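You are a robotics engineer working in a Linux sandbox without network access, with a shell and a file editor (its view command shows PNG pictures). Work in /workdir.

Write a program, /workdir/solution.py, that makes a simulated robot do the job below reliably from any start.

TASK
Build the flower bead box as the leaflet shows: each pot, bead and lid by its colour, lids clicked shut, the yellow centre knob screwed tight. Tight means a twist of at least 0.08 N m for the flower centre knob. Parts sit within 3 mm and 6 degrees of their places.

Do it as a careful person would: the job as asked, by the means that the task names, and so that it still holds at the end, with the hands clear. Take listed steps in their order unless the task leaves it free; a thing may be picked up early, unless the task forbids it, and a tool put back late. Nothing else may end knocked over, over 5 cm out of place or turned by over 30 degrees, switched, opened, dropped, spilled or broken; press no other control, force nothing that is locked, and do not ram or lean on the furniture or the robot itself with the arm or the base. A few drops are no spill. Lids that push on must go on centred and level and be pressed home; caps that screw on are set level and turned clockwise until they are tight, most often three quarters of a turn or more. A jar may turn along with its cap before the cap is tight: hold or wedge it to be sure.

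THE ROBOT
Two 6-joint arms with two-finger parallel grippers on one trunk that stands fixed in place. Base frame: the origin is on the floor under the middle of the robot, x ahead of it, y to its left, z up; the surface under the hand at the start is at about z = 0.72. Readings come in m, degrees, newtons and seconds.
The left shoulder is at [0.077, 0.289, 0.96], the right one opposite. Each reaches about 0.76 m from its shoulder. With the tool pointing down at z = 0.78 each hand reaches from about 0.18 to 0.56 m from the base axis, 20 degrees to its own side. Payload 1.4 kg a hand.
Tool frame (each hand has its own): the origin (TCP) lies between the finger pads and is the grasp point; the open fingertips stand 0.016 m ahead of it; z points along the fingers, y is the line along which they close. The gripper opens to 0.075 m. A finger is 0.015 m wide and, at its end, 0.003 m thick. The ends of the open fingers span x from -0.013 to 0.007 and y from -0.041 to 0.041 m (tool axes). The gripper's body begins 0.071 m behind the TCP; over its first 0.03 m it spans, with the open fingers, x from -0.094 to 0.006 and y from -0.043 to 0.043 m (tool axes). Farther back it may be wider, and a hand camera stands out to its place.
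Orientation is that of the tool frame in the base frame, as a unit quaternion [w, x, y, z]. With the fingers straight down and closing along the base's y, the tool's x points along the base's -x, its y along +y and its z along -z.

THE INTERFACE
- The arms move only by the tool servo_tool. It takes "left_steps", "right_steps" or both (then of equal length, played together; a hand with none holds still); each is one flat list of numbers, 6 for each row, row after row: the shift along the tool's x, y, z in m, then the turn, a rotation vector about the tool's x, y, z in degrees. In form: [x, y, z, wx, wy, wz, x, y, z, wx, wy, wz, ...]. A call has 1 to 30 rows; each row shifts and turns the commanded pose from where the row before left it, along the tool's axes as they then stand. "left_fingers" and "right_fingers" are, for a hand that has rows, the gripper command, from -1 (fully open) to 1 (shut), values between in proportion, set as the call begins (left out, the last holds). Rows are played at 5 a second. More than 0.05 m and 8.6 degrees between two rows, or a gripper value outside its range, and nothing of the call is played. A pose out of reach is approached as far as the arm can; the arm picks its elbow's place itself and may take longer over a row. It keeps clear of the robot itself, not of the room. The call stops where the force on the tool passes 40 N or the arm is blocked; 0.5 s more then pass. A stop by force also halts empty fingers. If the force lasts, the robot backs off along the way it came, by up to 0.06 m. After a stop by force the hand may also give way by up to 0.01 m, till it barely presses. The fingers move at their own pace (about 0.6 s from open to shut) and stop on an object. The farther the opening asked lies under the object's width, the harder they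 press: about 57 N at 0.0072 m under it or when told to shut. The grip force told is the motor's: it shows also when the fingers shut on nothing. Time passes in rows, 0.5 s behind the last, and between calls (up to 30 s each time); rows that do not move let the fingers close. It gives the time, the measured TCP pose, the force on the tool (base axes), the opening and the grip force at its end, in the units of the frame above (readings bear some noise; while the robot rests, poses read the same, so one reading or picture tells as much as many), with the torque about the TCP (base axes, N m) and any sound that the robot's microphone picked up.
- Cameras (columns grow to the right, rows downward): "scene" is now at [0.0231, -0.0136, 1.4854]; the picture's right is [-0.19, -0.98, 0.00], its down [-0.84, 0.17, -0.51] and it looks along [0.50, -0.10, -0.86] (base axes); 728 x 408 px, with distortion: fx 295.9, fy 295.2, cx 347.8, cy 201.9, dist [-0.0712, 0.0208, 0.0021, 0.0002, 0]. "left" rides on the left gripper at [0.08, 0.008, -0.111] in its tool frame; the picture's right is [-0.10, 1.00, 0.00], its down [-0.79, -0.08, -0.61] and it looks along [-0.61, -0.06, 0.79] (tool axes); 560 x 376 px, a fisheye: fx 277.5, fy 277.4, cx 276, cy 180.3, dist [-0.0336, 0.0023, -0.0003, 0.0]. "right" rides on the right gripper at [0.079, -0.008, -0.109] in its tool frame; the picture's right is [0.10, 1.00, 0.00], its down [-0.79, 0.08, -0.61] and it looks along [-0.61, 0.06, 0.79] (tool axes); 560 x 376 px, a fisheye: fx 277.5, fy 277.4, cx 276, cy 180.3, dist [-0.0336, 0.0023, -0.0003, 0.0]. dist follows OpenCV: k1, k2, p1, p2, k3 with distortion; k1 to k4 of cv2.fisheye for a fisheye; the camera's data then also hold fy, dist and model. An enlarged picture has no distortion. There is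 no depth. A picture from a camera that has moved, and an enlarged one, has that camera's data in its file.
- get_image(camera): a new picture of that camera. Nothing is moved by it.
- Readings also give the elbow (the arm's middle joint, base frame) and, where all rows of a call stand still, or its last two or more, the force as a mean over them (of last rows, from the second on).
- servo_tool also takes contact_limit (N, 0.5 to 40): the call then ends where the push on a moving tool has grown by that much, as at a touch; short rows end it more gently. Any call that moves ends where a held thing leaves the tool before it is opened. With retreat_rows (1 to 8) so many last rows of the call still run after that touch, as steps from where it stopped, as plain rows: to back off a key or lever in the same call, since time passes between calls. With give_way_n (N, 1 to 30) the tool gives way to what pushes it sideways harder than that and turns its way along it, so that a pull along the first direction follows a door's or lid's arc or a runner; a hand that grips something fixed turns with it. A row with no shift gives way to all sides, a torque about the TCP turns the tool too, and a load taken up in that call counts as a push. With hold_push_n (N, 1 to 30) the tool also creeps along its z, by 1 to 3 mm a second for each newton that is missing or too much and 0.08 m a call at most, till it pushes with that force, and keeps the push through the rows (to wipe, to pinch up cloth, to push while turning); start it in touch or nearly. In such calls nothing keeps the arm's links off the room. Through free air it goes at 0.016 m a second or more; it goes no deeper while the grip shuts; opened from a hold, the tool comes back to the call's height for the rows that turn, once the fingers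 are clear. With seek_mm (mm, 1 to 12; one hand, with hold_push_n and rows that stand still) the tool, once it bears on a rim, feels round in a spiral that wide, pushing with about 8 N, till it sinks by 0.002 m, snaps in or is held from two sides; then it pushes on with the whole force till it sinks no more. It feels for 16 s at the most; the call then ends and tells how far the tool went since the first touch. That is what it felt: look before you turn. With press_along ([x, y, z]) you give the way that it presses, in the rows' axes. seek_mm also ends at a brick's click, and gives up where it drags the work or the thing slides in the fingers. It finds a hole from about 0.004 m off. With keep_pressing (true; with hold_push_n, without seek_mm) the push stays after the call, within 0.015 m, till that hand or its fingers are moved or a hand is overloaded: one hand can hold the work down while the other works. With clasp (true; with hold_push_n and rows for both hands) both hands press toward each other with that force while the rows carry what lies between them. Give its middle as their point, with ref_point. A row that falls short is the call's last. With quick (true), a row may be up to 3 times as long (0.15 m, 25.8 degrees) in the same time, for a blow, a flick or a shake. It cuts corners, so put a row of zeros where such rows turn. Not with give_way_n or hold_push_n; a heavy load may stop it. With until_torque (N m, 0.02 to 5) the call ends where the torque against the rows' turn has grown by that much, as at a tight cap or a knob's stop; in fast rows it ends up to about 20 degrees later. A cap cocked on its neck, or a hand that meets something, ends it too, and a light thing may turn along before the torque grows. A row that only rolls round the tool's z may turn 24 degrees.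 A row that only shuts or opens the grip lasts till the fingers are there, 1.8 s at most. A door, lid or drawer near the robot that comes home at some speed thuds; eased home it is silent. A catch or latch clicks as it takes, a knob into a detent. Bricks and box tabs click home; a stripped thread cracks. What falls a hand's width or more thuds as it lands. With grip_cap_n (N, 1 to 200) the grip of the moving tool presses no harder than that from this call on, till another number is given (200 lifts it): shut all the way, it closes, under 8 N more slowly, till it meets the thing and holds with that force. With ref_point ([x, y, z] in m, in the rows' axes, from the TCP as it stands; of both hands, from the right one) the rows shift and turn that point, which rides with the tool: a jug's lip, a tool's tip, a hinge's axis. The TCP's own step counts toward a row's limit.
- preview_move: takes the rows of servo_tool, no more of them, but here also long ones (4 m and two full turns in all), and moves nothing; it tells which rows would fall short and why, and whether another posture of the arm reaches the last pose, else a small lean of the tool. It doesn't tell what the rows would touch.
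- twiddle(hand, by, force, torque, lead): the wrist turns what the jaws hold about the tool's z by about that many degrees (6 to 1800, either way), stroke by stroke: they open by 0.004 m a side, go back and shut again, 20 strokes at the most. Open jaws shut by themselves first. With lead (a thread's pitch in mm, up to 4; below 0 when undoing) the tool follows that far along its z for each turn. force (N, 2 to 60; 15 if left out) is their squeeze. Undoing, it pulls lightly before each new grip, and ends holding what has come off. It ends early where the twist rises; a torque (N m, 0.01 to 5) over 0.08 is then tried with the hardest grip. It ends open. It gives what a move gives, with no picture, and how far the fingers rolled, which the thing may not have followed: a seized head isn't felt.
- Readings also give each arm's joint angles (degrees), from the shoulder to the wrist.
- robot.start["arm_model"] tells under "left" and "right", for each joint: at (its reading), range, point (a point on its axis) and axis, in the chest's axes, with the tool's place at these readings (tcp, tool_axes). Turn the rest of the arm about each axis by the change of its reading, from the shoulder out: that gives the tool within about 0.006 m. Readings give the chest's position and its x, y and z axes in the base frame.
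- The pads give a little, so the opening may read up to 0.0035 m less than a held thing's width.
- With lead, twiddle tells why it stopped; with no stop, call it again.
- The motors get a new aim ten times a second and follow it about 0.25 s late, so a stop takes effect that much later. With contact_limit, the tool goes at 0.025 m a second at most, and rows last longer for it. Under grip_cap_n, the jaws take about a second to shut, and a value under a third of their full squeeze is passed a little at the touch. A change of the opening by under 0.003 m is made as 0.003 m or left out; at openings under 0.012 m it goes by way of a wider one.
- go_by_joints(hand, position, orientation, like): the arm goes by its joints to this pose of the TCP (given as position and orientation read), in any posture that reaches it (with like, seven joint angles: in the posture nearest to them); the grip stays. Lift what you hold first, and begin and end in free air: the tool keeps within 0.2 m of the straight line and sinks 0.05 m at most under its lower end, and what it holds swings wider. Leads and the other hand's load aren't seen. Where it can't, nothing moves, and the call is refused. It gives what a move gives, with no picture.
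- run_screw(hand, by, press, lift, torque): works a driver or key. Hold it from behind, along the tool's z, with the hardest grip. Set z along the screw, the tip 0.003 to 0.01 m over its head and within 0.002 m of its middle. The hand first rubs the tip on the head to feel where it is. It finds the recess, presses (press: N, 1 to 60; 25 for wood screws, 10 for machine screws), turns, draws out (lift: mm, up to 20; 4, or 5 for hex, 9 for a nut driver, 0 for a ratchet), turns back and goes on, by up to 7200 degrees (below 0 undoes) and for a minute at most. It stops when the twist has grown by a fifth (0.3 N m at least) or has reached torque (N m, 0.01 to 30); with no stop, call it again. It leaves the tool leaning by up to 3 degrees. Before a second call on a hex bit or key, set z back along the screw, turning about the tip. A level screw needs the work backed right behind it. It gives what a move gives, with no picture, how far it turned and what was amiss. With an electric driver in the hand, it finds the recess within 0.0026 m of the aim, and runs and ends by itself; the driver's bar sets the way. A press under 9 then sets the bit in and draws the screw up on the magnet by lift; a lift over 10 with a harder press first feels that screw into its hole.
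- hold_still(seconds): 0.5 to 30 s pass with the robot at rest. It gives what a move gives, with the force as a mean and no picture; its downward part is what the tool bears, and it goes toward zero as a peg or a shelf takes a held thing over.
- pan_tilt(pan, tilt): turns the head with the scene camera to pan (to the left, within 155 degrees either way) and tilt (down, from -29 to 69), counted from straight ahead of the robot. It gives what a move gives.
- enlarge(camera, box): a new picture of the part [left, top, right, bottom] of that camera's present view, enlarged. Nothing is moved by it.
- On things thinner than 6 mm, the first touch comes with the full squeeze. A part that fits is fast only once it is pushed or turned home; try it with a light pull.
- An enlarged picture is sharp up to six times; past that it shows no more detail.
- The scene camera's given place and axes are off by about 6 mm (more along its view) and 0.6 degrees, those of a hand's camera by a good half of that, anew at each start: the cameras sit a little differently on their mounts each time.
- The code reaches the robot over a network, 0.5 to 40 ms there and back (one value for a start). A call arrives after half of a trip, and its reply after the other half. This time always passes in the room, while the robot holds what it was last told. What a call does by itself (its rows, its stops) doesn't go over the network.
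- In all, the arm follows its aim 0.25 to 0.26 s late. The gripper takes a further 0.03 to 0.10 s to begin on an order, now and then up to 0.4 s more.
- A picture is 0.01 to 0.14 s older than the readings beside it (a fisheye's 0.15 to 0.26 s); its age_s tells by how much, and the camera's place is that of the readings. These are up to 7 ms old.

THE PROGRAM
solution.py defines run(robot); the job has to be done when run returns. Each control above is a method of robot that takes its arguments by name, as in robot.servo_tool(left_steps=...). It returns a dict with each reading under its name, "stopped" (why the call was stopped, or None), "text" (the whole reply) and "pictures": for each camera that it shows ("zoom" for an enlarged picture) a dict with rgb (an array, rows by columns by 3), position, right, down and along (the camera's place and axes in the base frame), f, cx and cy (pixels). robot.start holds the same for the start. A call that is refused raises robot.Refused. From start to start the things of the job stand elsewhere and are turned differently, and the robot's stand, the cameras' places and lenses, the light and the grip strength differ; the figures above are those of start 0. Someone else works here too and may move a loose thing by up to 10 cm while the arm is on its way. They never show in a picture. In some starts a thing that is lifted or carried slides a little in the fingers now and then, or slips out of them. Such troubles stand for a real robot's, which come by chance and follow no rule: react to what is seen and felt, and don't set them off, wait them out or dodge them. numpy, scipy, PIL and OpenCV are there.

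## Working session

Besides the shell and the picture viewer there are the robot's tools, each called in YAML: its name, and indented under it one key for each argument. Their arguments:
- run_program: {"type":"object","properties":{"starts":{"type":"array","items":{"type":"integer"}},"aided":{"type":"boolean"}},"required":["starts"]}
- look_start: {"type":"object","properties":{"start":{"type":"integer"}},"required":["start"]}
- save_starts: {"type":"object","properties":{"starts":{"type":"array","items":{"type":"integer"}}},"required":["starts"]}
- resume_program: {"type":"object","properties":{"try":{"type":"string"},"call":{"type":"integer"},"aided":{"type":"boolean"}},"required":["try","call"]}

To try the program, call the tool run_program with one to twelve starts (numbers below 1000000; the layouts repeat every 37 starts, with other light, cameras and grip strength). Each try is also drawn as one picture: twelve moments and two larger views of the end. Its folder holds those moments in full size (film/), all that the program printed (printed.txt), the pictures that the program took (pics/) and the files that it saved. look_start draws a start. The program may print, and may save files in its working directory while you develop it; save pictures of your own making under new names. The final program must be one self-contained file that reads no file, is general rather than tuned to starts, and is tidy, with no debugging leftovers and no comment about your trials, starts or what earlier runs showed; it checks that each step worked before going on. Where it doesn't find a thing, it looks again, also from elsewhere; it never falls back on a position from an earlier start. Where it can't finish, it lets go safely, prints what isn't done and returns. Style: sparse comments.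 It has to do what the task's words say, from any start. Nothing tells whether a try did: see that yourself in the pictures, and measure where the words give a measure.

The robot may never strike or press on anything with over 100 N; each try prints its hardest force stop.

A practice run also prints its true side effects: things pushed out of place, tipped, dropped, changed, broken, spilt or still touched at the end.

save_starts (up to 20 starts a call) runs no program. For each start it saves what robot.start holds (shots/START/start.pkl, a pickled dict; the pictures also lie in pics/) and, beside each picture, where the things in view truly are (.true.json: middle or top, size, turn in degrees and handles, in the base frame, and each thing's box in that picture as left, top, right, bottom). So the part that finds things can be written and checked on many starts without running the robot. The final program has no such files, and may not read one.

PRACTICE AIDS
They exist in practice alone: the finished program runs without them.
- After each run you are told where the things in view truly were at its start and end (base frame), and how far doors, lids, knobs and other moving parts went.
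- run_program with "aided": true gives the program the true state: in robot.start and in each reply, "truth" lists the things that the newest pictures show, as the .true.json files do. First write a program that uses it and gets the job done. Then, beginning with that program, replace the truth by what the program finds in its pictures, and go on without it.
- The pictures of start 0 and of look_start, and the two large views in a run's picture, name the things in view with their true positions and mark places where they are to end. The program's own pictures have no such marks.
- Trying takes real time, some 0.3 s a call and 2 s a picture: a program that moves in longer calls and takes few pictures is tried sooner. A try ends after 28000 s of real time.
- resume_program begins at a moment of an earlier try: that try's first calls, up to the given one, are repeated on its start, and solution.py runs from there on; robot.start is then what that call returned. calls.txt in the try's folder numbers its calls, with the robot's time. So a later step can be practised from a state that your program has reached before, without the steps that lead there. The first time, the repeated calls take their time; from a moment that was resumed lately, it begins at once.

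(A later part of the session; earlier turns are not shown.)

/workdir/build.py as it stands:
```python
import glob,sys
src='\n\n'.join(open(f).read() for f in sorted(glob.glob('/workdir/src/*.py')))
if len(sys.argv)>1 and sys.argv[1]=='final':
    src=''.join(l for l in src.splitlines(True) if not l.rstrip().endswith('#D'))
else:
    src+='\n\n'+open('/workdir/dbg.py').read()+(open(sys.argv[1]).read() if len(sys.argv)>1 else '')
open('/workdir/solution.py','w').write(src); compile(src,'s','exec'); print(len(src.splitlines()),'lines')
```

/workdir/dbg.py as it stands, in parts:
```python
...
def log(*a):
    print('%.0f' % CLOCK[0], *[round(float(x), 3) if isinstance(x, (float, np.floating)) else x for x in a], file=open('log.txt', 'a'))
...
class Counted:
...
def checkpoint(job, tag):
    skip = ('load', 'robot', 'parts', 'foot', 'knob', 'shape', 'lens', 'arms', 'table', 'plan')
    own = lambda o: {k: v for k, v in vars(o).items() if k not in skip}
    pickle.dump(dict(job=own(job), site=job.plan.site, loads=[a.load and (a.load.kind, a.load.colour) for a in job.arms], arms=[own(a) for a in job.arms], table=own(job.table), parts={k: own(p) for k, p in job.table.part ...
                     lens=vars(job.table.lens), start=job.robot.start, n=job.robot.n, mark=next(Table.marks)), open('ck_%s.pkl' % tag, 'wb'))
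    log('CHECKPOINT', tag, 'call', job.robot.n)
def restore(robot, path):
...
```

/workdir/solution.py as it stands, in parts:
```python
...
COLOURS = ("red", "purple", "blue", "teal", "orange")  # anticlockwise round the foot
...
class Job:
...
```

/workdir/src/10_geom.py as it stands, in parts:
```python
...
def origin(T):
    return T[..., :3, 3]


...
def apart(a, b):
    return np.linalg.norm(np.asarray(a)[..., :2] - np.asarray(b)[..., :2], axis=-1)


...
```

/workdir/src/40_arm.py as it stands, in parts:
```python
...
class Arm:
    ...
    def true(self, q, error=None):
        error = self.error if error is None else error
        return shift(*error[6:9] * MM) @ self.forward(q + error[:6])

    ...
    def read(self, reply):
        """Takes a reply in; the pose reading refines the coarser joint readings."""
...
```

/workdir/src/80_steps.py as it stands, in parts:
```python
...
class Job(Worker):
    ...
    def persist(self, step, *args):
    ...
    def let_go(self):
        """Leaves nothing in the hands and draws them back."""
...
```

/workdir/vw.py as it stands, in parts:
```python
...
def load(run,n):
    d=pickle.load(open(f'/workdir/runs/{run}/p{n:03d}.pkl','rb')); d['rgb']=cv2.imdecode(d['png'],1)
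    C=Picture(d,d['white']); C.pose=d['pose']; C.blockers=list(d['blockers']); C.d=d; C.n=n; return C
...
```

```bash
cd /workdir && cat src/50_scene.py src/60_plan.py
```

```text
# ---------------------------------------------------------------- the table

REST = {"pot": 0.0, "lid": 0.0, "bead": 8.2 * MM, "lying": 9.6 * MM, "knob": 0.0, "foot": 0.0}  # origin's height
RADIUS = {"pot": 35 * MM, "lid": 35 * MM, "bead": 10 * MM, "knob": 28 * MM, "foot": 92 * MM}
REPEAT = {"pot": 360, "lid": 360, "bead": 0.01, "lying": 180, "knob": 36, "foot": 360}  # looks the same after this turn
HOME = {"bead": shift(z=11.2 * MM), "lid": shift(z=18.2 * MM), "knob": shift(z=41.2 * MM)}  # on the pot or foot
HIDDEN = 0.235  # nearer than this, the plate may hide a thing from the scene camera
LEVEL = (0.02, 0.02, 0.002, 0.5, 0.5, 10)


class Part:
    def __init__(self, kind, colour):
        self.kind, self.colour, self.shape = kind, colour, SHAPES[kind]
        self.pose = None
        self.surveyed = None  # its place in the scene camera, until it is touched
        self.mark = 0  # changes whenever it may have moved
        self.fitted = None  # its pose on the foot

    def __str__(self):
        return "%s %s" % (self.colour, self.kind)

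    @property
    def stance(self):
        return "lying" if self.kind == "bead" and 50 < tilt_of(self.pose) < 130 else self.kind

    @property
    def frame(self):
        """A level frame at the part; a lying bead's x runs along its hole."""
        return level(self.pose @ turn("y", -90) if self.stance == "lying" else self.pose)

    def put(self, pose, surveyed=False):
        self.pose, self.mark = pose, next(Table.marks)
        self.surveyed = origin(pose)[:2] if surveyed else np.full(2, np.nan)


class Table:
    """Where the mat and the parts are."""
    marks = itertools.count(1)

    def __init__(self, robot):
        self.robot = robot
        self.foot, self.knob = Part("foot", "pink"), Part("knob", "yellow")
        self.parts = {(k, c): Part(k, c) for k in ("pot", "bead", "lid") for c in COLOURS}
        self.parts.update({("knob", "yellow"): self.knob, ("foot", "pink"): self.foot})
        self.lens = None

    def off_mat(self, p):
        """Distance from the mat's edge, below zero on the mat."""
        p = np.asarray(p)
        return (np.abs((p[..., :2] - self.mat_centre) @ self.mat_axes) - self.mat_half).max(-1)

    def surface(self, p):
        return np.where(self.off_mat(p) < 0, MAT, TABLE)

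    def where(self, part):
        return part.pose if part.fitted is None else self.foot.pose @ part.fitted

    def others(self, *excepted):
        return [(p, self.where(p)) for p in self.parts.values() if p not in excepted and self.where(p) is not None]

    def block(self, picture, *excepted):
        for part, T in self.others(*excepted):
            if part.fitted is None or self.foot not in excepted:
                picture.blockers += [b @ inv(T) for b in part.shape.solids or part.shape.bodies]
        return picture

    def assembly(self):
        """The foot with what is fitted on it, as one shape."""
        shape = Shape([self.foot.shape.fixed])
        shape.solids = list(self.foot.shape.solids)
        for part in self.parts.values():
            if part.fitted is not None and part.kind != "bead":
                shape.solids += [b @ inv(part.fitted) for b in part.shape.bodies]
                if part.kind != "knob":
                    shape.fixed = np.vstack([shape.fixed, moved(part.shape.fixed, part.fitted)])
        return shape

    def find_mat(self, picture):
        xs, ys = np.arange(0.2, 0.95, 0.002), np.arange(-0.8, 0.8, 0.002)
        grid = np.stack(np.broadcast_arrays(xs[:, None], ys, MAT), -1)
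        uv = picture.project(grid)
        green = picture.sample(picture.mask("mat") * np.float32(1), uv)[..., 0] * picture.inside(uv) > 0.5
        green = cv2.morphologyEx(green.astype(np.uint8), cv2.MORPH_OPEN, np.ones((3, 21), np.uint8))
        outline = max(cv2.findContours(green, cv2.RETR_EXTERNAL, cv2.CHAIN_APPROX_NONE)[0], key=cv2.contourArea)
        corners = cv2.boxPoints(cv2.minAreaRect(outline))[:, ::-1] * 0.002 + [xs[0], ys[0]]
        sides = sorted([corners[1] - corners[0], corners[2] - corners[1]], key=np.linalg.norm)
        self.mat_centre, self.mat_axes = corners.mean(0), unit(np.array(sides)).T
        self.mat_half = np.linalg.norm(sides, axis=1) / 2 + MM
        self.front, self.back = self.mat_centre[0] + np.array([-1, 1]) * self.mat_half[0]

    def zoom(self, points):
        uv = self.lens.project(points)
        box = [int(v) for v in (*np.maximum(uv.min(0), 0), *np.minimum(uv.max(0), self.lens.size - 1))]
        data = self.robot.enlarge(camera="scene", box=box)["pictures"]["zoom"]
        picture = Picture(data, self.lens.white)
        keep_picture(None, data, picture)  #D
        return picture

    def overview(self):
        """Enlarged scene pictures that cover the work area."""
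        if self.lens is None:
            self.robot.pan_tilt(pan=0, tilt=60)
            self.lens = Picture(self.robot.get_image(camera="scene")["pictures"]["scene"])
            self.find_mat(self.lens)
        rows = ((0.19, self.front + 0.08), (self.front - 0.03, self.back - 0.03))
        return [self.zoom([(x, self.mat_centre[1] + y + dy, MAT) for x in xs for dy in (-0.22, 0.22)])
                for xs in rows for y in (-0.31, 0, 0.31)]

    def patches(self, picture, colour):
        return [(p, area) for p, area, cut in picture.blobs(colour, TABLE + 15 * MM)
                if not cut and area > 0.6e-4 and 0.12 < p[0] < self.back - 0.015
                and abs(p[1] - self.mat_centre[1]) < 0.6]

    def find_foot(self, pictures):
        """Finds the ring of five colours, then the foot's edges."""
        found = []
        seats = np.array([complex(*origin(T)[:2]) for T in SEATS.values()])
        for picture in pictures:
            dots = [np.array([complex(*p[:2]) for p, _ in self.patches(picture, c)]) for c in COLOURS]
            guesses = []
            for i, j in itertools.combinations(range(5), 2):
                for a, b in itertools.product(dots[i], dots[j]):
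                    way = np.exp(1j * np.angle((b - a) / (seats[j] - seats[i])))
                    middle = (a + b - way * (seats[i] + seats[j])) / 2
                    misses = [np.abs(d - middle - way * s).min(initial=0.025) for d, s in zip(dots, seats)]
                    T = shift(middle.real, middle.imag, self.surface((middle.real, middle.imag)))
                    guesses.append((sum(misses), T @ turn("z", np.angle(way, deg=True))))
            miss, T = min(guesses, key=lambda item: item[0], default=(1, None))
            if miss < 0.07:
                found.append(picture.locate(self.assembly(), T, 0.025, 0, range(-12, 13, 3), slack=LEVEL))
                show("foot", picture, *found[-1])  #D
        T, quality = max(found, key=lambda item: item[1], default=(None, 0))
        if quality > 0.4:
            self.foot.put(T, True)
        return quality > 0.4

    def find_loose(self, pictures):
        """The best sighting of each part that is not on the foot."""
        best = {}
        for picture, colour in itertools.product(pictures, COLOURS + ("yellow",)):
            for p, area in self.patches(picture, colour):
                if apart(p, origin(self.foot.pose)) < 0.08:
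                    continue
                kinds = ["knob"] if colour == "yellow" else ["bead"] if area < 7e-4 else ["pot", "lid"]
                sightings = []
                for kind in kinds:
                    part, floor = self.parts[kind, colour], self.surface(p)
                    middle = picture.ground(picture.project(p), floor + (12 if kind == "pot" else 8) * MM)
                    T = shift(*middle[:2], floor + REST[kind])
                    if kind == "bead":
                        sightings.append((min(area / 2.8e-4, 2.8e-4 / area), part, T))
                    elif area > 10e-4:
                        yaws = range(0, 36 if kind == "knob" else 360, 9)
                        T, quality = picture.locate(part.shape, T, 12 * MM, 0, yaws, slack=LEVEL)
                        sightings.append((quality, part, T))
                        show(str(part), picture, T, quality)  #D
                        if quality > 0.76:
                            break
                quality, part, T = max(sightings, key=lambda item: item[0], default=(0, None, None))
                if quality > best.get(part, (0.45,))[0] and part.fitted is None:
                    best[part] = quality, T
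        return {part: T for part, (_, T) in best.items()}
# ---------------------------------------------------------------- grips and routes

LEANS = (-28, -14, 0, 12, 24, 35)
CARRY = 0.79  # what is carried stays above this height
TIP_UP = 65  # degrees by which a lying bead is turned up


class Grips:
    """Ways to hold a kind of part: tool poses in the part's frame."""

    def __init__(self, ways, height, lowest, leans=LEANS):
        rows = [(*way, lean) for way in ways for lean in leans]
        self.yaw, x, self.width, self.cost, self.lean = np.array(rows).T
        poses = tool((x, 0, height), self.yaw, self.lean) @ shift(0.5 * MM)
        bottom = apply(poses, finger(0, 1))[..., 2].min(1)
        self.poses = poses @ shift(z=np.maximum((bottom - lowest) / np.cos(np.radians(self.lean)), -12 * MM))
        self.gap = np.minimum(self.width + 18 * MM, OPEN)
        self.points = np.array([hand_points(g) for g in self.gap])


def round_ways(width, step, first=0):
    return [(a, 0, width, 0) for a in np.arange(first, 360, step)]


GRIPS = {
    "pot": Grips([(side + a, 0, 46 * MM, abs(a) / 30) for side in (0, 180) for a in (-27, -10.5, 0, 10.5, 27)]
                 + [(a, -6 * MM, 58 * MM, 1.5) for a in (-90, 90)], 17 * MM, 10.5 * MM),
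    "lid": Grips(round_ways(14 * MM, 45, 22.5), 16 * MM, 10 * MM),
    "bead": Grips(round_ways(18.7 * MM, 15), 0, -4.5 * MM),
    "lying": Grips(round_ways(18.7 * MM, 180), 0, -4.5 * MM, (-30, -15, 0, 18, 35)),
    "knob": Grips(round_ways(30 * MM, 36), 11 * MM, 5 * MM),
    "foot": Grips(round_ways(24 * MM, 15), 30 * MM, 22 * MM),
}
KNOB_GRIP = GRIPS["knob"].poses[LEANS.index(0)]


class Planner:
    def __init__(self, table, arms):
        self.table, self.arms = table, arms
        self.site = None  # where the foot is about to go

    def effort(self, arm, poses, points, excepted=None):
        """How awkward each tool pose is; infinite where it is out of reach or hits something."""
        q = arm.joints(poses)
        above = arm.joints(raised(poses, np.maximum(0.825 - poses[..., 2, 3], 0.045)))
        room = np.minimum(arm.room(q), arm.room(above) + 3)
        cost = np.where(room > 5, (np.maximum(24 - room, 0) / 9) ** 2 + ((180 - tilt_of(poses)) / 20) ** 2, np.inf)
        cost += np.nan_to_num(np.maximum(arm.bend + 60 - q[..., 2], 0) / 16) ** 2  # a straight elbow wanders
        ok = np.isfinite(cost)
        if not ok.any():
            return cost
        points = np.broadcast_to(points, cost.shape + points.shape[-2:])[ok]
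        hand = apply(poses[ok], points)
        both = np.concatenate([hand, apply(arm.forward(q[ok]), points)], 1)
        clear = np.maximum(both[..., 0] - PLATE[0], both[..., 2] - PLATE[1]).min(1) + 2 * MM
        clear = np.minimum(clear, self.table.back - 0.012 - hand[..., 0].max(1))
        if excepted is not None:
            floor = np.where(self.table.off_mat(hand) < 2 * MM, MAT, TABLE)
            clear = np.minimum(clear, (hand[..., 2] - floor + np.where(points[..., 2] > 0, 5 * MM, -5 * MM)).min(1))
            for part, T in self.table.others(*excepted):
                near = (apart(hand, origin(T)) < RADIUS[part.kind] + 0.015) & (hand[..., 2] < T[2, 3] + 0.065)
                distance = np.ones(near.shape)
                distance[near] = part.shape.distance(T, hand[near])
                clear = np.minimum(clear, distance.min(1))
        cost[ok] += np.where(clear > 2 * MM, (np.maximum(10 * MM - clear, 0) / (4 * MM)) ** 2, np.inf)
        return cost

    def holding(self, arm, part, poses, check=True):
        """The effort for each of the part's poses and each grip."""
        grips = GRIPS[part.stance]
        return grips.cost / 2 + self.effort(arm, np.reshape(poses, (-1, 1, 4, 4)) @ grips.poses, grips.points,
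                                            [part] if check else None)

    def free_spots(self, part):
        """Level places with room round them, for each arm the handiest first."""
        table = self.table
        grid = np.stack(np.meshgrid(np.arange(0.25, 0.52, 0.015), np.arange(-0.45, 0.451, 0.015)), -1).reshape(-1, 2)
        room = np.full(len(grid), 0.06)
        for other, T in table.others(part) + [(table.foot, self.site)] * (self.site is not None and part.kind != "foot"):
            room = np.minimum(room, apart(grid, origin(T)) - RADIUS[other.kind] - RADIUS[part.kind])
        ok = (np.abs(table.off_mat(grid)) > RADIUS[part.kind] + 0.018) & (room > 0.025)
        ok &= np.abs(grid[:, 1] - table.mat_centre[1]) < 0.5
        spots = []
        for arm in self.arms:
            cost = np.where(ok, np.abs(apart(grid, arm.base) - 0.35) + 0.25 * apart(grid, origin(part.pose))
                            + 2 * (0.06 - room) + np.maximum(0.28 - grid[:, 0], 0), np.inf)
            for _ in range(3):
                if np.isfinite(cost.min()):
                    p = grid[cost.argmin()]
                    spots.append(shift(*p, table.surface(p) + REST[part.stance]))
                    cost[apart(grid, p) < 0.06] = np.inf
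        if not spots:
            raise Trouble("no room for the %s" % part)
        return np.array(spots)

    def spots_for(self, part, step):
        return (self.free_spots(part)[:, None] @ turn("z", np.arange(0, 360, step))).reshape(-1, 4, 4)

    def route(self, part, goals, fine):
        """The next leg: (arm, grip, pose to bring the part to, whether that is a goal)."""
        grips = GRIPS[part.stance]
        strict = np.where((grips.lean != 0) & fine & (part.kind == "knob"), np.inf, 0)
        take = [self.holding(arm, part, part.frame)[0] for arm in self.arms]
        entry = raised(goals, 22 * MM * (fine and part.kind == "bead"))
        give = [self.holding(arm, part, entry) + strict for arm in self.arms]
        best = np.inf, None
        for arm, a, b in zip(self.arms, take, give):
            goal, grip = np.unravel_index((a + b).argmin(), b.shape)
            best = min(best, ((a + b).min(), (arm, grip, goals[goal], True)), key=lambda item: item[0])
        if best[0] > 5:
            yaws = turn("z", np.arange(0, 360, 60 if part.stance in ("bead", "knob", "foot") else 15))
            for spot in self.free_spots(part):
                stage = [self.holding(arm, part, spot @ yaws, False) for arm in self.arms]
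                onward = np.min([(s + g.min(0)).min(1) for s, g in zip(stage, give)], 0)
                for arm, a, s in zip(self.arms, take, stage):
                    total = 4 + a + s + onward[:, None]
                    i, grip = np.unravel_index(total.argmin(), total.shape)
                    best = min(best, (total.min(), (arm, grip, spot @ yaws[i], False)), key=lambda item: item[0])
        if not np.isfinite(best[0]):
            raise Trouble("no way to bring the %s" % part)
        log("route", part, best[0], best[1][0].hand, "grip", grips.yaw[best[1][1]], grips.lean[best[1][1]], origin(best[1][2]), yaw_of(best[1][2]), best[1][3])  #D
        return best[1]

    def sweep(self, arm, centre):
        """The hand's yaws between which it can turn the knob, the anticlockwise one first."""
        yaws = np.degrees(np.arctan2(*(centre - arm.base)[1::-1])) + np.arange(124, -125, -4)
        poses = shift(*centre) @ turn("z", yaws) @ KNOB_GRIP
        ok = np.isfinite(self.effort(arm, poses, hand_points(52 * MM))) & (arm.room(arm.joints(poses)) > 10)
        runs = [list(run) for good, run in itertools.groupby(range(len(yaws)), ok.item) if good]
        run = max(runs, key=len, default=[])
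        if len(run) < 18:
            raise Trouble("no room to turn the knob")
        return yaws[run[0]], yaws[run[-1]]

    def views(self, arm, point, ways, distance=0.26):
        """Tool poses from which the hand camera sees a point; for each roll the nearest lean that works."""
        ahead = np.degrees(np.arctan2(*(point - arm.base)[1::-1]))
        sight = origin(arm.lens_mount) + np.array([-0.42, 0, 0.91]) * distance
        found = []
        for roll, wish in ways:
            leans = np.array(sorted(range(-25, 41, 5), key=lambda lean: abs(lean - wish)))
            poses = tool(point, ahead + roll, leans) @ shift(*-sight)
            poses = raised(poses, np.maximum(CARRY + 0.02 + 0.1 * distance - poses[:, 2, 3], 0))
            good = np.isfinite(self.effort(arm, poses, hand_points(OPEN))) & (arm.room(arm.joints(poses)) > 10)
            found += list(poses[good][:1])
        return found
```

```bash
cd /workdir && cat src/70_job.py
```

```text
# ---------------------------------------------------------------- looking and handling

SQUEEZE = {"pot": 25, "lid": 200, "bead": 20, "knob": 20, "foot": 45}
SPREAD = {"foot": 1.0, "pot": 2.0, "lid": 3.0, "knob": 3.0}  # how roughly a sighting calibrates
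ANY_TILT = (0.02, 0.02, 0.02, 20, 20, 20)
BEAD_POSES = [np.eye(4)] + [turn("z", a) @ turn("y", b) for b in (30, 60, 90) for a in range(0, 360, 20)]


def better(*fits):
    return max(fits, key=lambda fit: fit[1])


class Worker:
    def __init__(self, robot):
        self.robot = robot
        self.arms = [Arm(robot, "left"), Arm(robot, "right")]
        self.table = Table(robot)
        self.plan = Planner(self.table, self.arms)
        self.foot = self.table.foot

    def park(self, arm):
        spot = tool((0.26, 0.49 * arm.side, 0.97), 43 * arm.side)
        if np.linalg.norm(origin(arm.pose) - origin(spot)) > 0.04:
            arm.travel(spot, 0.86)

    def use(self, arm):
        for other in self.arms:
            if other is not arm:
                self.park(other)

    def survey(self):
        self.use(None)
        pictures = self.table.overview()
        if not self.table.find_foot(pictures):
            raise Trouble("the foot is not in view")
        found = self.table.find_loose(pictures)
        for part, T in self.table.others(self.foot):
            if part.fitted is None and T[0, 3] > HIDDEN and apart(origin(T), origin(self.foot.pose)) > 0.085:
                part.pose = None
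        for part, T in found.items():
            part.put(T, True)

    def scan(self, x, y):
        """Looks for missing parts with a hand camera, as where the plate hides the table."""
        arm = self.arms[int(y < 0)]
        self.use(arm)
        arm.travel(tool((x, y, 0.905), 0, -25 if x < 0.35 else 10), 0.86, gap=OPEN)
        picture = arm.look()
        arm.white = picture.white = picture.grey() if x < 0.35 else arm.white
        for part, T in self.table.find_loose([picture]).items():
            if part.pose is None:
                part.put(T)

    def search(self, part):
        for x, y in itertools.product((0.29, 0.46), (0.13, -0.13, 0.36, -0.36)):
            if part.pose is None:
                self.scan(x, y)
        if part.pose is None:
            raise Trouble("the %s is not to be found" % part)

    def calibrate(self, arm, ways):
        self.use(arm)
        seen = 0
        for view in self.plan.views(arm, origin(self.foot.pose), ways):
            arm.travel(view, 0.835, gap=OPEN)
            rough = len(arm.sightings) < 3
            picture = self.table.block(arm.look(origin(self.foot.pose), 0.115), self.foot)
            T, quality = picture.locate(self.table.assembly(), self.foot.pose, 0.035 if rough else 0.015,
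                                        0.09 if rough else 0.04, (-5, 0, 5) if rough else (-2, 2), 3.5 * rough)
            show("calibration", picture, T, quality)  #D
            if quality > 0.62:
                self.foot.pose = self.learn(arm, self.foot, T)
                seen += 1
        if seen < 2:
            raise Trouble("the %s hand does not see the foot" % arm.hand)

    def learn(self, arm, part, T):
        height = float(self.table.surface(origin(T)))
        if part.kind in SPREAD and (len(arm.sightings) < 3 or abs(T[2, 3] - height) < 6 * MM and tilt_of(T) < 5):
            return arm.learn(T, height, part.mark, part.surveyed, SPREAD[part.kind])
        return T

    def find(self, picture, part, guess, reach, depth):
        """Fits a part near a guess, first as it is expected to stand, then otherwise."""
        shape = self.table.assembly() if part is self.foot else part.shape
        yaws = {"bead": (0,), "knob": range(0, 36, 6)}.get(part.kind, (-4, 0, 4))
        best = picture.locate(shape, guess, reach, depth, yaws, slack=ANY_TILT)
        if best[1] < 0.8 and part.kind == "bead":
            return better(best, picture.locate(shape, guess, reach, 0.04, slack=ANY_TILT, poses=BEAD_POSES))
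        if best[1] < 0.72:
            return better(best, picture.locate(shape, guess, max(reach, 10 * MM), 0.04, (-9, 0, 9), 9, ANY_TILT))
        return best

    def sight(self, arm, part, near=False):
        """Measures a loose part with the hand camera."""
        reach = 5 * MM if near else 18 * MM
        picture = self.table.block(arm.look(origin(part.pose), RADIUS[part.kind] + reach), part)
        T, quality = self.find(picture, part, part.pose, reach, 0.015 if near else 0.04)
        show(str(part), picture, T, quality)  #D
        if quality < 0.62 or picture.share(part.colour, apply(T, part.shape.skin)) < 0.3:
            if part is not self.foot:
                part.pose = None
            raise Trouble("the %s is not where it was" % part)
        if apart(origin(T), origin(part.pose)) > 14 * MM:
            part.put(T)
        part.pose = T if near else self.learn(arm, part, T)

    def check_grip(self, arm, picture=None):
        """Measures how the part sits in the fingers."""
        part, guess = arm.load, arm.pose @ arm.held
        if arm.gap < 8 * MM:
            raise Trouble("the %s has left the fingers" % part)
        picture = picture or arm.look(origin(guess), RADIUS[part.kind] + 6 * MM)
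        T, quality = self.find(picture, part, guess, 4 * MM, 0.012)
        show("held %s" % part, picture, T, quality)  #D
        if quality < 0.55:
            raise Trouble("the %s is not seen in the fingers" % part)
        log("  in hand moved", origin(inv(guess) @ T) * 1e3, rotvec(inv(guess) @ T).round(1), "gap", arm.gap * 1e3)  #D
        arm.held = inv(arm.pose) @ T

    def gauge(self, arm, near=None, turned=2):
        """Measures the foot, and the part held over it, in one picture."""
        near = origin(arm.pose) if near is None else near
        picture = arm.look(0.6 * near + 0.4 * origin(self.foot.pose), 72 * MM)
        if arm.load:
            self.check_grip(arm, picture)
            picture.blockers += [b @ inv(arm.pose @ arm.held) for b in arm.load.shape.bodies]
        shape = self.table.assembly()
        T, quality = picture.locate(shape, self.foot.pose, 8 * MM, 0.015, range(-turned, 3, 2))
        if quality < 0.65:
            T, quality = better((T, quality), picture.locate(shape, self.foot.pose, 25 * MM, 0.03, range(-30, 16, 3)))
        show("foot", picture, T, quality)  #D
        if quality < 0.55:
            raise Trouble("the foot is not where it was")
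        self.foot.pose = T
        return picture

    def floor(self, arm):
        """The least height of the tool on its way."""
        if not arm.load:
            return CARRY + 0.025
        return CARRY + arm.pose[2, 3] - apply(arm.pose @ arm.held, arm.load.shape.corners)[:, 2].min()

    def pick(self, arm, part, grip):
        """Takes the part up; gives False if it lies otherwise than the grip was planned for."""
        stance, planned = part.stance, part.frame
        grips, step = GRIPS[stance], REPEAT[stance]

        def frame():
            yaw = (yaw_of(part.frame) - yaw_of(planned) + step / 2) % step - step / 2
            return placed(planned @ turn("z", yaw), origin(part.pose))

        self.use(arm)
        arm.travel(raised(planned @ grips.poses[grip], 0.05), self.floor(arm), gap=grips.gap[grip])
        self.sight(arm, part)
        if part.stance != stance or apart(origin(frame()), origin(planned)) > 0.015 \
                or abs(yaw_of(inv(planned) @ frame())) > 20:
            return False
        goal = frame() @ grips.poses[grip]
        arm.move(raised(goal, 0.028))
        arm.settle(raised(goal, 0.028), within=3 * MM, tilt=2, tries=3)
        arm.move(raised(goal, 5 * MM), 0.01)
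        arm.settle(raised(goal, 4 * MM), within=2.5 * MM, tilt=2, tries=3)
        self.sight(arm, part, True)
        arm.settle(frame() @ grips.poses[grip], within=1.2 * MM, tilt=1.5, tries=6)
        arm.held, arm.grip, arm.stance = inv(arm.pose) @ part.pose, grips.poses[grip], stance
        arm.held[1, 3] = inv(arm.grip)[1, 3]
        arm.shut(SQUEEZE[part.kind])
        part.put(part.pose)
        if abs(arm.gap - grips.width[grip]) > 5 * MM:
            raise Trouble("the fingers did not close on the %s" % part)
        arm.load = part
        arm.move(raised(arm.pose, 0.022), 0.008)
        self.check_grip(arm)
        return True

    def release(self, arm, by=12 * MM):
        arm.load.put(arm.pose @ arm.held)
        arm.load = None
        arm.set_gap(arm.gap + by)
        arm.move(raised(arm.pose, 0.04), 0.01)

    def carrying(self, arm, target):
        """The tool pose that puts the held part at a pose; a round part may be turned."""
        if arm.stance == "lying":
            return target @ arm.grip @ shift(*origin(inv(arm.grip)) - origin(arm.held))
        if arm.stance in ("bead", "knob"):
            held = arm.held @ turn("x", 180 * ((arm.grip @ arm.held)[2, 2] < 0))
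            return target @ turn("z", yaw_of(arm.grip) - yaw_of(inv(held))) @ inv(held)
        return target @ inv(arm.held)

    def set_down(self, arm, target):
        arm.travel(raised(self.carrying(arm, target), 0.03), self.floor(arm), 0.025)
        self.check_grip(arm)
        goal, point = self.carrying(arm, target), origin(arm.held)
        arm.move(raised(goal, 7 * MM), 0.008)
        arm.settle(raised(goal, 4 * MM), point, 3 * MM, 1.0, 1.2 * MM, 5)
        for height in (1 * MM, -2 * MM, -4 * MM):
            if not arm.settle(raised(goal, height), point, 5 * MM, 3.0, 1.0 * MM, 2):
                break
        above = (apply(arm.pose, point) - apply(goal, point))[2]
        log("  down", above * 1e3)  #D
        if above > 7 * MM:
            raise Trouble("something lies where the %s was to go" % arm.load)
        arm.play([arm.q])
        self.release(arm)

    def put_away(self, arm):
        """Sets what the hand holds on a free spot."""
        part = arm.load
        targets = self.plan.spots_for(part, 30)
        cost = self.plan.effort(arm, self.carrying(arm, targets), hand_points(arm.gap + 12 * MM), [part])
        if not np.isfinite(cost.min()):
            raise Trouble("no room for the %s" % part)
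        self.set_down(arm, targets[cost.argmin()])

    def bring(self, part, goals, fine):
        """Takes a part, by way of a free spot if need be; gives the arm that holds it and its goal."""
        for _ in range(8):
            self.search(part)
            lying = part.stance == "lying" and fine
            if lying:  # tipped most of the way, a bead falls on its flat end
                wanted = raised(self.plan.spots_for(part, 30), 0.5 * MM)
                wanted = np.vstack([wanted @ turn("y", a) for a in (-TIP_UP, TIP_UP)])
            else:
                wanted = goals()
            arm, grip, target, final = self.plan.route(part, wanted, fine and not lying)
            if self.pick(arm, part, grip):
                if final and not lying:
                    return arm, target
                self.set_down(arm, target)
        raise Trouble("the %s does not come within reach" % part)

    def recover(self):
        """Frees both hands and looks at the table anew."""
        for arm in self.arms:
            if arm.load and arm.gap < 8 * MM:
                arm.load.pose, arm.load = None if arm.load is not self.foot else arm.load.pose, None
            if not arm.load and arm.pose[2, 3] < CARRY + 0.02:
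                arm.set_gap(max(arm.gap + 5 * MM, 24 * MM))
            arm.regain()
            if arm.pose[2, 3] < CARRY + 0.02:
                arm.move(raised(arm.pose, 0.035), 0.01)
            if arm.load:
                self.put_away(arm)
        self.survey()
```

```bash
cd /workdir && cat src/80_steps.py
```

```text
# ---------------------------------------------------------------- the leaflet's steps

# Heights above a part's place: where it first meets the foot, how far it is lowered, and how far it must get.
ENTRY = {"pot": (6.5, 0.5, 4.5), "bead": (19.0, 12.0, 15.0), "lid": (5.8, 2.5, 4.6), "knob": (9.0, 6.0, 8.4)}
TWIST = 0.14  # N m beyond the wrist's own friction; 0.08 is tight


class Job(Worker):
    def prepare(self):
        self.survey()
        for arm in self.arms:
            if len(arm.sightings) < 4:
                self.scan(0.29, 0.13 * arm.side)
                if not arm.find_fingertips():
                    raise Trouble("the fingertips are not seen")
                self.calibrate(arm, ((0, 10), (45, 15), (90, 0), (0, 30), (-45, 5), (-85, 10)))

    def place_foot(self):
        """Stands the foot where both hands reach all its seats, clear of the mat's edge."""
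        table = self.table
        x = min(0.335, table.front - 0.098) if table.front > 0.385 else table.front + 0.068

        def in_the_way(y):
            return [p for p, T in table.others(self.foot) if apart(origin(T), (x, y)) < 0.112 + RADIUS[p.kind]]

        y = min(np.arange(-0.03, 0.031, 0.01), key=lambda y: len(in_the_way(y)) + 20 * abs(y))
        self.plan.site = site = shift(x, y, table.surface((x, y)))
        for part in in_the_way(y):
            self.set_down(*self.bring(part, lambda: self.plan.spots_for(part, 30), False))
        yaws = 72 * np.floor(yaw_of(self.foot.pose) / 72) + np.array([0, 72])
        if apart(origin(self.foot.pose), (x, y)) > 0.012:
            self.set_down(*self.bring(self.foot, lambda: site @ turn("z", yaws), False))
        self.survey()
        if apart(origin(self.foot.pose), (x, y)) > 0.025:
            raise Trouble("the foot does not stand in its place")
        self.plan.site = None
        for arm in self.arms[::-1]:
            self.calibrate(arm, ((80, 0), (0, -10), (-80, 0)))

    def home(self, part):
        """A part's place in the foot's frame."""
        if part.kind == "knob":
            return HOME["knob"]
        pot = self.table.parts["pot", part.colour]
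        return SEATS[part.colour] if part is pot else pot.fitted @ HOME[part.kind]

    def measure(self, picture, part, home):
        """The part's pose in the picture relative to its place, and how well it fits there."""
        T, quality = picture.locate(part.shape, self.foot.pose @ home, 3 * MM, 0.012, self.turns(part))
        show("fitted %s" % part, picture, T, quality)  #D
        return inv(self.foot.pose @ home) @ T, quality

    def turns(self, part):
        return {"bead": (0,), "knob": range(0, 36, 6)}.get(part.kind, (-2, 2))

    def line_up(self, arm, spun, height):
        """Brings the held part to hang just over its place; gives the tool's pose with the part in place."""
        part = arm.load
        pot = self.table.parts.get(("pot", part.colour))

        def goal(above):
            return self.carrying(arm, raised(self.foot.pose @ self.home(part), above) @ turn("z", spun))

        def look():
            picture = self.gauge(arm)
            if part.kind in ("bead", "lid"):
                off, quality = self.measure(picture, pot, SEATS[part.colour])
                if quality > 0.85 and seated(pot, off):
                    pot.fitted = SEATS[part.colour] @ level(off) @ shift(z=-off[2, 3])
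            return apply(arm.held, [0, 0, 0]) - inv(arm.pose)[:3, 2] * REST[part.kind]

        arm.travel(goal(height + 0.02), self.floor(arm), 0.025)
        point = look()
        arm.move(goal(height + 5 * MM), 0.008)
        for _ in range(6):
            arm.settle(goal(height), point, 0.5 * MM, 1.2, 1.0 * MM, 8)
            point = look()
            miss = apply(goal(height), point) - apply(arm.pose, point)
            log("  miss", miss * 1e3, rotvec(goal(0) @ inv(arm.pose)).round(1))  #D
            if np.hypot(*miss[:2]) < 0.75 * MM and abs(miss[2]) < 2 * MM and tilt_of(goal(0) @ inv(arm.pose)) < 2:
                return goal(0), point
        raise Trouble("the %s does not line up" % part)

    def insert(self, arm, spun):
        """Lowers the held part into its place in short steps, keeping in line."""
        part = arm.load
        entry, end, needed = np.array(ENTRY[part.kind]) * MM
        for _ in range(3):
            goal, point = self.line_up(arm, spun, entry + 2.5 * MM)
            friction = arm.stick.copy()
            for height in np.linspace(entry, end, int((entry - end) / (2.5 * MM)) + 2):
                arm.settle(raised(goal, height), point, 0.7 * MM, 2.0, 1.0 * MM, 3)
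                if (apply(arm.pose, point) - apply(goal, point))[2] > height + 3 * MM:
                    break
            if (apply(arm.pose, point) - apply(goal, point))[2] > needed - MM:
                arm.push(3)
            arm.stick = friction
            self.gauge(arm)
            off = origin(inv(self.foot.pose @ self.home(part)) @ arm.pose @ arm.held)
            log("  sunk", off * 1e3, "by arm", (apply(arm.pose, point) - apply(goal, point)) * 1e3)  #D
            if off[2] < needed and np.hypot(*off[:2]) < 3 * MM:
                return
            arm.move(raised(arm.pose, 0.02), 0.008)
        raise Trouble("the %s does not go in" % part)

    def press(self, arm):
        """Pushes the held lid down, harder and harder, until it snaps in."""
        try:
            for force in range(10, 35, 3):
                arm.push(force)
                log("  press", force, arm.reply[arm.hand + "_wrist_force"], origin(inv(self.foot.pose @ self.home(arm.load)) @ arm.pose @ arm.held) * 1e3)  #D
                if "snap" in arm.reply["text"] or "click" in arm.reply["text"]:
                    break
            arm.play([arm.q] * 2)
        except Trouble:
            arm.set_gap(arm.gap + 12 * MM)
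            arm.regain()

    def inspect(self, arm, part):
        """Checks from up to three sides that the part sits in its place."""
        home = self.home(part)
        place = origin(self.foot.pose @ home)
        for view in [None] + self.plan.views(arm, place + [0, 0, 0.02], ((0, -20), (70, -10), (-70, -10)), 0.15)[:2]:
            if view is not None:
                arm.travel(view, CARRY + 0.025, gap=OPEN)
            picture = self.gauge(arm, place)
            off, quality = self.measure(picture, part, home)
            log("FITTED", part, quality, (origin(off) * 1e3).round(2), rotvec(off).round(1))  #D
            if quality > 0.55 and seated(part, off):
                part.fitted = home @ level(off) @ shift(z=-off[2, 3])
                return
        T, quality = self.find(picture, part, self.foot.pose @ home, 18 * MM, 0.04)
        part.pose = T if quality > 0.55 else None
        raise Trouble("the %s does not sit in its place" % part)

    def fit(self, part):
        spins = np.arange(0, 360, 15) if part.kind == "bead" else np.zeros(1)
        arm, target = self.bring(part, lambda: self.foot.pose @ self.home(part) @ turn("z", spins), True)
        self.insert(arm, yaw_of(inv(self.foot.pose @ self.home(part)) @ target))
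        if part.kind == "lid":
            self.press(arm)
        self.release(arm, 4.5 * MM if part.kind == "bead" else 12 * MM)
        self.inspect(arm, part)

    def start_knob(self):
        """Sets the knob on the stud and gives it a first turn."""
        knob = self.table.knob
        arm, _ = self.bring(knob, lambda: self.foot.pose @ HOME["knob"] @ turn("z", np.arange(0, 360, 12)), True)
        first, last = self.plan.sweep(arm, origin(self.foot.pose @ HOME["knob"]))
        self.insert(arm, first - 10 - yaw_of(self.foot.pose) - yaw_of(arm.grip) + yaw_of(KNOB_GRIP))
        knob.fitted, arm.load = inv(self.foot.pose) @ arm.pose @ arm.held, None
        arm.follow(self.arc(arm, first - 10, last), 0.035, push=3)

    def arc(self, arm, start, end, above=0.0):
        centre = origin(self.foot.pose @ shift(z=self.table.knob.fitted[2, 3] + above))
        return arm.joints(shift(*centre) @ turn("z", np.linspace(start, end, int(abs(start - end) / 3) + 2)) @ KNOB_GRIP)

    def regrip(self, arm, first):
        """Opens, turns the hand back, measures the knob and takes it again; gives the hand's yaw."""
        knob = self.table.knob
        if apart(origin(arm.pose), origin(self.foot.pose)) < 0.01 and arm.pose[2, 3] < self.foot.pose[2, 3] + 0.075:
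            arm.play([arm.q], 52 * MM)
            now = first - (first - yaw_of(arm.pose @ inv(KNOB_GRIP)) + 30) % 360 + 30
            arm.follow(np.vstack([arm.q, self.arc(arm, now, first - 15, 4 * MM)]), 0.038)
        else:
            self.use(arm)
            arm.travel(arm.true(self.arc(arm, first - 15, first - 15, 0.03)[0]), CARRY + 0.04, gap=52 * MM)
        picture = self.gauge(arm, turned=20)
        on_axis = shift(z=knob.fitted[2, 3])
        off, quality = self.measure(picture, knob, on_axis)
        log("KNOB", quality, origin(on_axis @ off) * 1e3, tilt_of(off), yaw_of(self.foot.pose))  #D
        if quality < 0.55 or apart(origin(off), (0, 0)) > 3 * MM or tilt_of(off) > 4:
            knob.fitted, knob.pose = None, self.foot.pose @ on_axis @ off
            raise Trouble("the knob does not sit on the stud")
        knob.fitted = on_axis @ shift(z=off[2, 3]) @ turn("z", yaw_of(off))
        yaw = first - (first - yaw_of(self.foot.pose @ knob.fitted)) % 36
        goal = arm.true(self.arc(arm, yaw, yaw)[0])
        arm.move(raised(goal, 1.5 * MM), 0.03)
        arm.settle(raised(goal, MM), within=1.6 * MM, tilt=2, tries=5)
        arm.shut(SQUEEZE["knob"])
        if abs(arm.gap - 30.5 * MM) > 4 * MM:
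            raise Trouble("the fingers did not close on the knob")
        return yaw

    def screw_knob(self):
        """Turns the knob down stroke by stroke. Lightly pressed, the foot slips before the thread is harmed."""
        knob = self.table.knob
        if knob.fitted is None:
            self.start_knob()
        centre = origin(self.foot.pose @ HOME["knob"])
        arm = min(self.arms, key=lambda arm: apart(origin(arm.pose), centre) + 0.01 * (arm.side + 1))
        first, last = self.plan.sweep(arm, centre)
        idle, heights, push = [0.06], [], 3
        for _ in range(30):
            heading = yaw_of(self.foot.pose)
            yaw = self.regrip(arm, first)
            heights.append(knob.fitted[2, 3] - HOME["knob"][2, 3])
            low = heights[-1] < 1.3 * MM
            if wrap(heading - yaw_of(self.foot.pose)) > 8:
                push = min(push + 3, 12)
            if not low and len(heights) > 4 and heights[-5] - heights[-1] < 0.6 * MM:
                knob.fitted, knob.pose = None, self.foot.pose @ knob.fitted
                raise Trouble("the thread does not take")
            stops = np.linspace(yaw, last, int((yaw - last) / (15 if low else 100)) + 2)
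            for start, end in zip(stops, stops[1:]):
                arm.follow(self.arc(arm, start, end), 0.038, push=push)
                twist = arm.reply[arm.hand + "_moment"][2]
                log("  turn", arm.q[5].round(), (arm.aim - arm.q)[5].round(2), twist, arm.reply[arm.hand + "_wrist_force"])  #D
                if twist - np.median(idle) > TWIST and arm.aim[5] != arm.q[5]:
                    break
                idle += [twist] * (not low)
            else:
                continue
            if low:
                arm.play([arm.q] * 2, 52 * MM)
                arm.move(raised(arm.pose, 0.03), 0.01)
                return self.inspect(arm, knob)
        raise Trouble("the knob does not get tight")

    def persist(self, step, *args):
        for attempt in range(5):
            try:
                if attempt:
                    self.recover()
                return step(*args)
            except Trouble as trouble:
                print("Trouble:", trouble)
                log("TROUBLE", trouble)  #D
                last = trouble
        raise last

    def let_go(self):
        """Leaves nothing in the hands and draws them back."""
        for arm in self.arms:
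            for action in (arm.regain, lambda: arm.load and self.put_away(arm),
                           lambda: arm.set_gap(arm.gap + 12 * MM), lambda: self.park(arm)):
                try:
                    action()
                except (Trouble, self.robot.Refused):
                    pass

    def steps(self):
        parts = [self.table.parts[kind, colour] for kind in ("pot", "bead", "lid") for colour in COLOURS]
        return ([("finding the parts", self.prepare), ("the foot", self.place_foot)]
                + [("the %s" % part, self.fit, part) for part in parts] + [("the knob", self.screw_knob)])


def seated(part, off):
    """Whether a pose, relative to the part's place, counts as in place."""
    aside, height, tilt, yaw = apart(origin(off), (0, 0)) / MM, abs(off[2, 3]) / MM, tilt_of(off), abs(yaw_of(off))
    if part.kind == "bead":
        return aside < 2.8 and height < 3 and min(tilt, 180 - tilt) < 15
    return aside < 2.6 and height < (1.2 if part.kind == "lid" else 2) and tilt < 2.5 and (yaw < 5 or part.kind == "knob")


def run(robot):
    job = Job(robot)
    steps = job.steps()
    try:
        while steps:
            job.persist(*steps[0][1:])
            steps.pop(0)
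        print("The box is built.")
    except (Trouble, robot.Refused) as trouble:
        print("Stopped: %s. Not done: %s." % (trouble, ", ".join(step[0] for step in steps)))
    finally:
        job.let_go()
```

```bash
cd /workdir && cat > drv3.py <<'EOF'

RESUME = None
def run(robot):
    robot = Counted(robot)
    job = restore(robot, RESUME) if RESUME else Job(robot)
    steps = job.steps()
    if RESUME:
        tag = RESUME.split('ck_')[1][:-4]
        steps = steps[[s[0].replace(' ', '') for s in steps].index(tag) + 1:]
    t0 = time.time()
    try:
        while steps:
            log('STEP', steps[0][0], 'real', round(time.time() - t0), 'cpu', round(time.process_time()))
            job.persist(*steps[0][1:])
            checkpoint(job, steps.pop(0)[0].replace(' ', ''))
        print("The box is built.")
    except (Trouble, robot.Refused) as trouble:
        print("Stopped: %s. Not done: %s." % (trouble, steps[0][0]))
    except Exception:
        print(traceback.format_exc()[-900:]); log(traceback.format_exc())
    finally:
        job.let_go()
EOF
python3 build.py drv3.py && ls runs | tail -5 && ls shots | tr '\n' ' ' && cat summ2.py | head -40
```

```text
1638 lines
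016_start1
017_start1
018_start1
019_start1
020_start1
0 1 10 11 12 13 14 15 16 17 18 19 2 3 4 5 6 7 8 9 import json,sys,glob,pickle
for s in range(20):
    T={}
    for c in ['scene','left','right']:
        d=json.load(open(f'shots/{s}/pics/000_{c}.true.json'))
        for t in d['things']:
            T[(t['name'],tuple(t['centre']))]=t
    st=pickle.load(open(f'shots/{s}/start.pkl','rb'))
    print('start',s,'L',st['left_position'],'R',st['right_position'],st['head pan, tilt'])
    for n in sorted(set(k[0] for k in T)):
        print('   ',n[-4:],' '.join('(%d,%d%s|%d%s)'%(t['centre'][0]*1000,t['centre'][1]*1000,',%d'%(t['centre'][2]*1000) if 'bead' in n else '',t['yaw'],' TILT%d'%t['tilt'] if t['tilt'] else '') for k,t in sorted(T.items()) if k[0]==n))
```

```bash
cd /workdir && cat > drv4.py <<'EOF'

def run(robot):
    robot = Counted(robot)
    job = Job(robot)
    steps = job.steps()[:2]
    t0 = time.time()
    try:
        while steps and time.time() - t0 < 3000:
            log('STEP', steps[0][0], 'real', round(time.time() - t0), 'cpu', round(time.process_time()))
            job.persist(*steps[0][1:])
            tag = steps.pop(0)[0].replace(' ', '')
            checkpoint(job, tag)
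            if tag == 'thefoot':
                P = job.table.parts
                cs = sorted(COLOURS, key=lambda c: -(P['bead', c].pose is None) - np.random.rand() * 0.5)[:2]
                steps = [s for s in job.steps()[2:] if s[0].split()[1] in cs + ['knob']]
        print("The box is built." if not steps else "time")
    except (Trouble, robot.Refused) as trouble:
        print("Stopped: %s. Not done: %s." % (trouble, steps[0][0]))
    except Exception:
        print(traceback.format_exc()[-900:]); log(traceback.format_exc())
    finally:
        log('END real', round(time.time() - t0), 'cpu', round(time.process_time()))
        job.let_go()
EOF
python3 summ2.py | grep -E "start|bead" | cut -c1-200 | grep -B1 TILT
```

```text
start 0 L [0.3162, 0.1001, 0.9621] R [0.3534, -0.1734, 0.9418] [-11.1, 59.3]
    bead (353,-205,728|-62) (370,-250,728|59) (377,61,728|74) (394,107,729|-93 TILT90) (475,65,734|-155)
--
start 6 L [0.3374, 0.5105, 0.9433] R [0.2561, -0.4723, 0.9752] [-1.6, 56.9]
    bead (442,-186,729|95 TILT90) (464,134,734|15) (469,90,734|-173) (485,35,734|-90) (535,-252,734|-7)
start 7 L [0.3111, 0.1157, 0.975] R [0.2559, -0.47, 1.0089] [-8.4, 60.8]
    bead (300,56,728|28) (333,148,728|41) (389,-175,729|-89 TILT90) (393,-225,728|91) (435,35,734|-90)
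--
start 9 L [0.2625, 0.0647, 0.9703] R [0.2841, -0.1793, 1.0166] [-22.3, 63.7]
    bead (181,-22,728|90) (321,44,728|120 TILT180) (333,-286,728|-79) (360,-220,734|-132) (385,-15,734|-90)
--
start 14 L [0.376, 0.2014, 0.9417] R [0.3347, -0.5119, 0.9434] [-9.7, 56.2]
    bead (319,154,728|111) (340,101,728|66) (372,-118,728|-168 TILT180) (435,85,734|-90) (477,-190,734|-79)
start 15 L [0.2919, 0.1619, 0.9841] R [0.3194, -0.0863, 0.9423] [-4.9, 52.8]
    bead (344,227,728|-69) (360,-66,729|107 TILT90) (364,287,728|-30) (394,118,729|148 TILT59) (433,-106,734|167)
```

```bash
cd /workdir && python3 - <<'EOF'
import json
d=json.load(open('shots/15/pics/000_scene.true.json'))
print(d.keys()); print([t for t in d['things'] if 'bead' in t['name']][:2])
EOF
ls runs/020_start1 | head -30; cat runs/020_start1/printed.txt | head
```

```text
dict_keys(['time_s', 'things'])
[{'name': 'round bead', 'centre': [0.344, 0.227, 0.728], 'size': [0.019, 0.019, 0.016], 'yaw': -69.0, 'tilt': 0, 'foot_top_z': [0.72, 0.736], 'box': [247, 285, 254, 293]}, {'name': 'round bead', 'centre': [0.433, -0.106, 0.734], 'size': [0.019, 0.019, 0.016], 'yaw': 167.0, 'tilt': 0, 'foot_top_z': [0.726, 0.742], 'box': [366, 246, 372, 253]}]
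calls.txt
ck_tight.pkl
film
film.png
fits.pkl
log.txt
p001.pkl
p002.pkl
p003.pkl
p004.pkl
p005.pkl
p006.pkl
pics
printed.txt
solution.py
tau.pkl
```

```bash
cd /workdir && python3 - <<'EOF'
s=open('drv4.py').read()
s=s.replace("""                cs = sorted(COLOURS, key=lambda c: -(P['bead', c].pose is None) - np.random.rand() * 0.5)[:2]
""","""                tr = robot.start['truth']; tr = tr['things'] if isinstance(tr, dict) else tr
                odd = [t['centre'] for t in tr if 'bead' in t['name'] and 30 < t['tilt'] < 150]
                near = lambda c: any(apart(origin(P['bead', c].pose), o) < 0.015 for o in odd)
                cs = sorted(COLOURS, key=lambda c: -(P['bead', c].pose is None or near(c)) - np.random.rand() * 0.5)[:2]
""")
open('drv4.py','w').write(s)
EOF
python3 - <<'EOF'
import pickle
d=pickle.load(open('/workdir/runs/020_start1/p001.pkl','rb')); print(type(d.get('truth')), str(d.get('truth'))[:300])
EOF
python3 build.py drv4.py
```

```text
<class 'NoneType'> None
1643 lines
```

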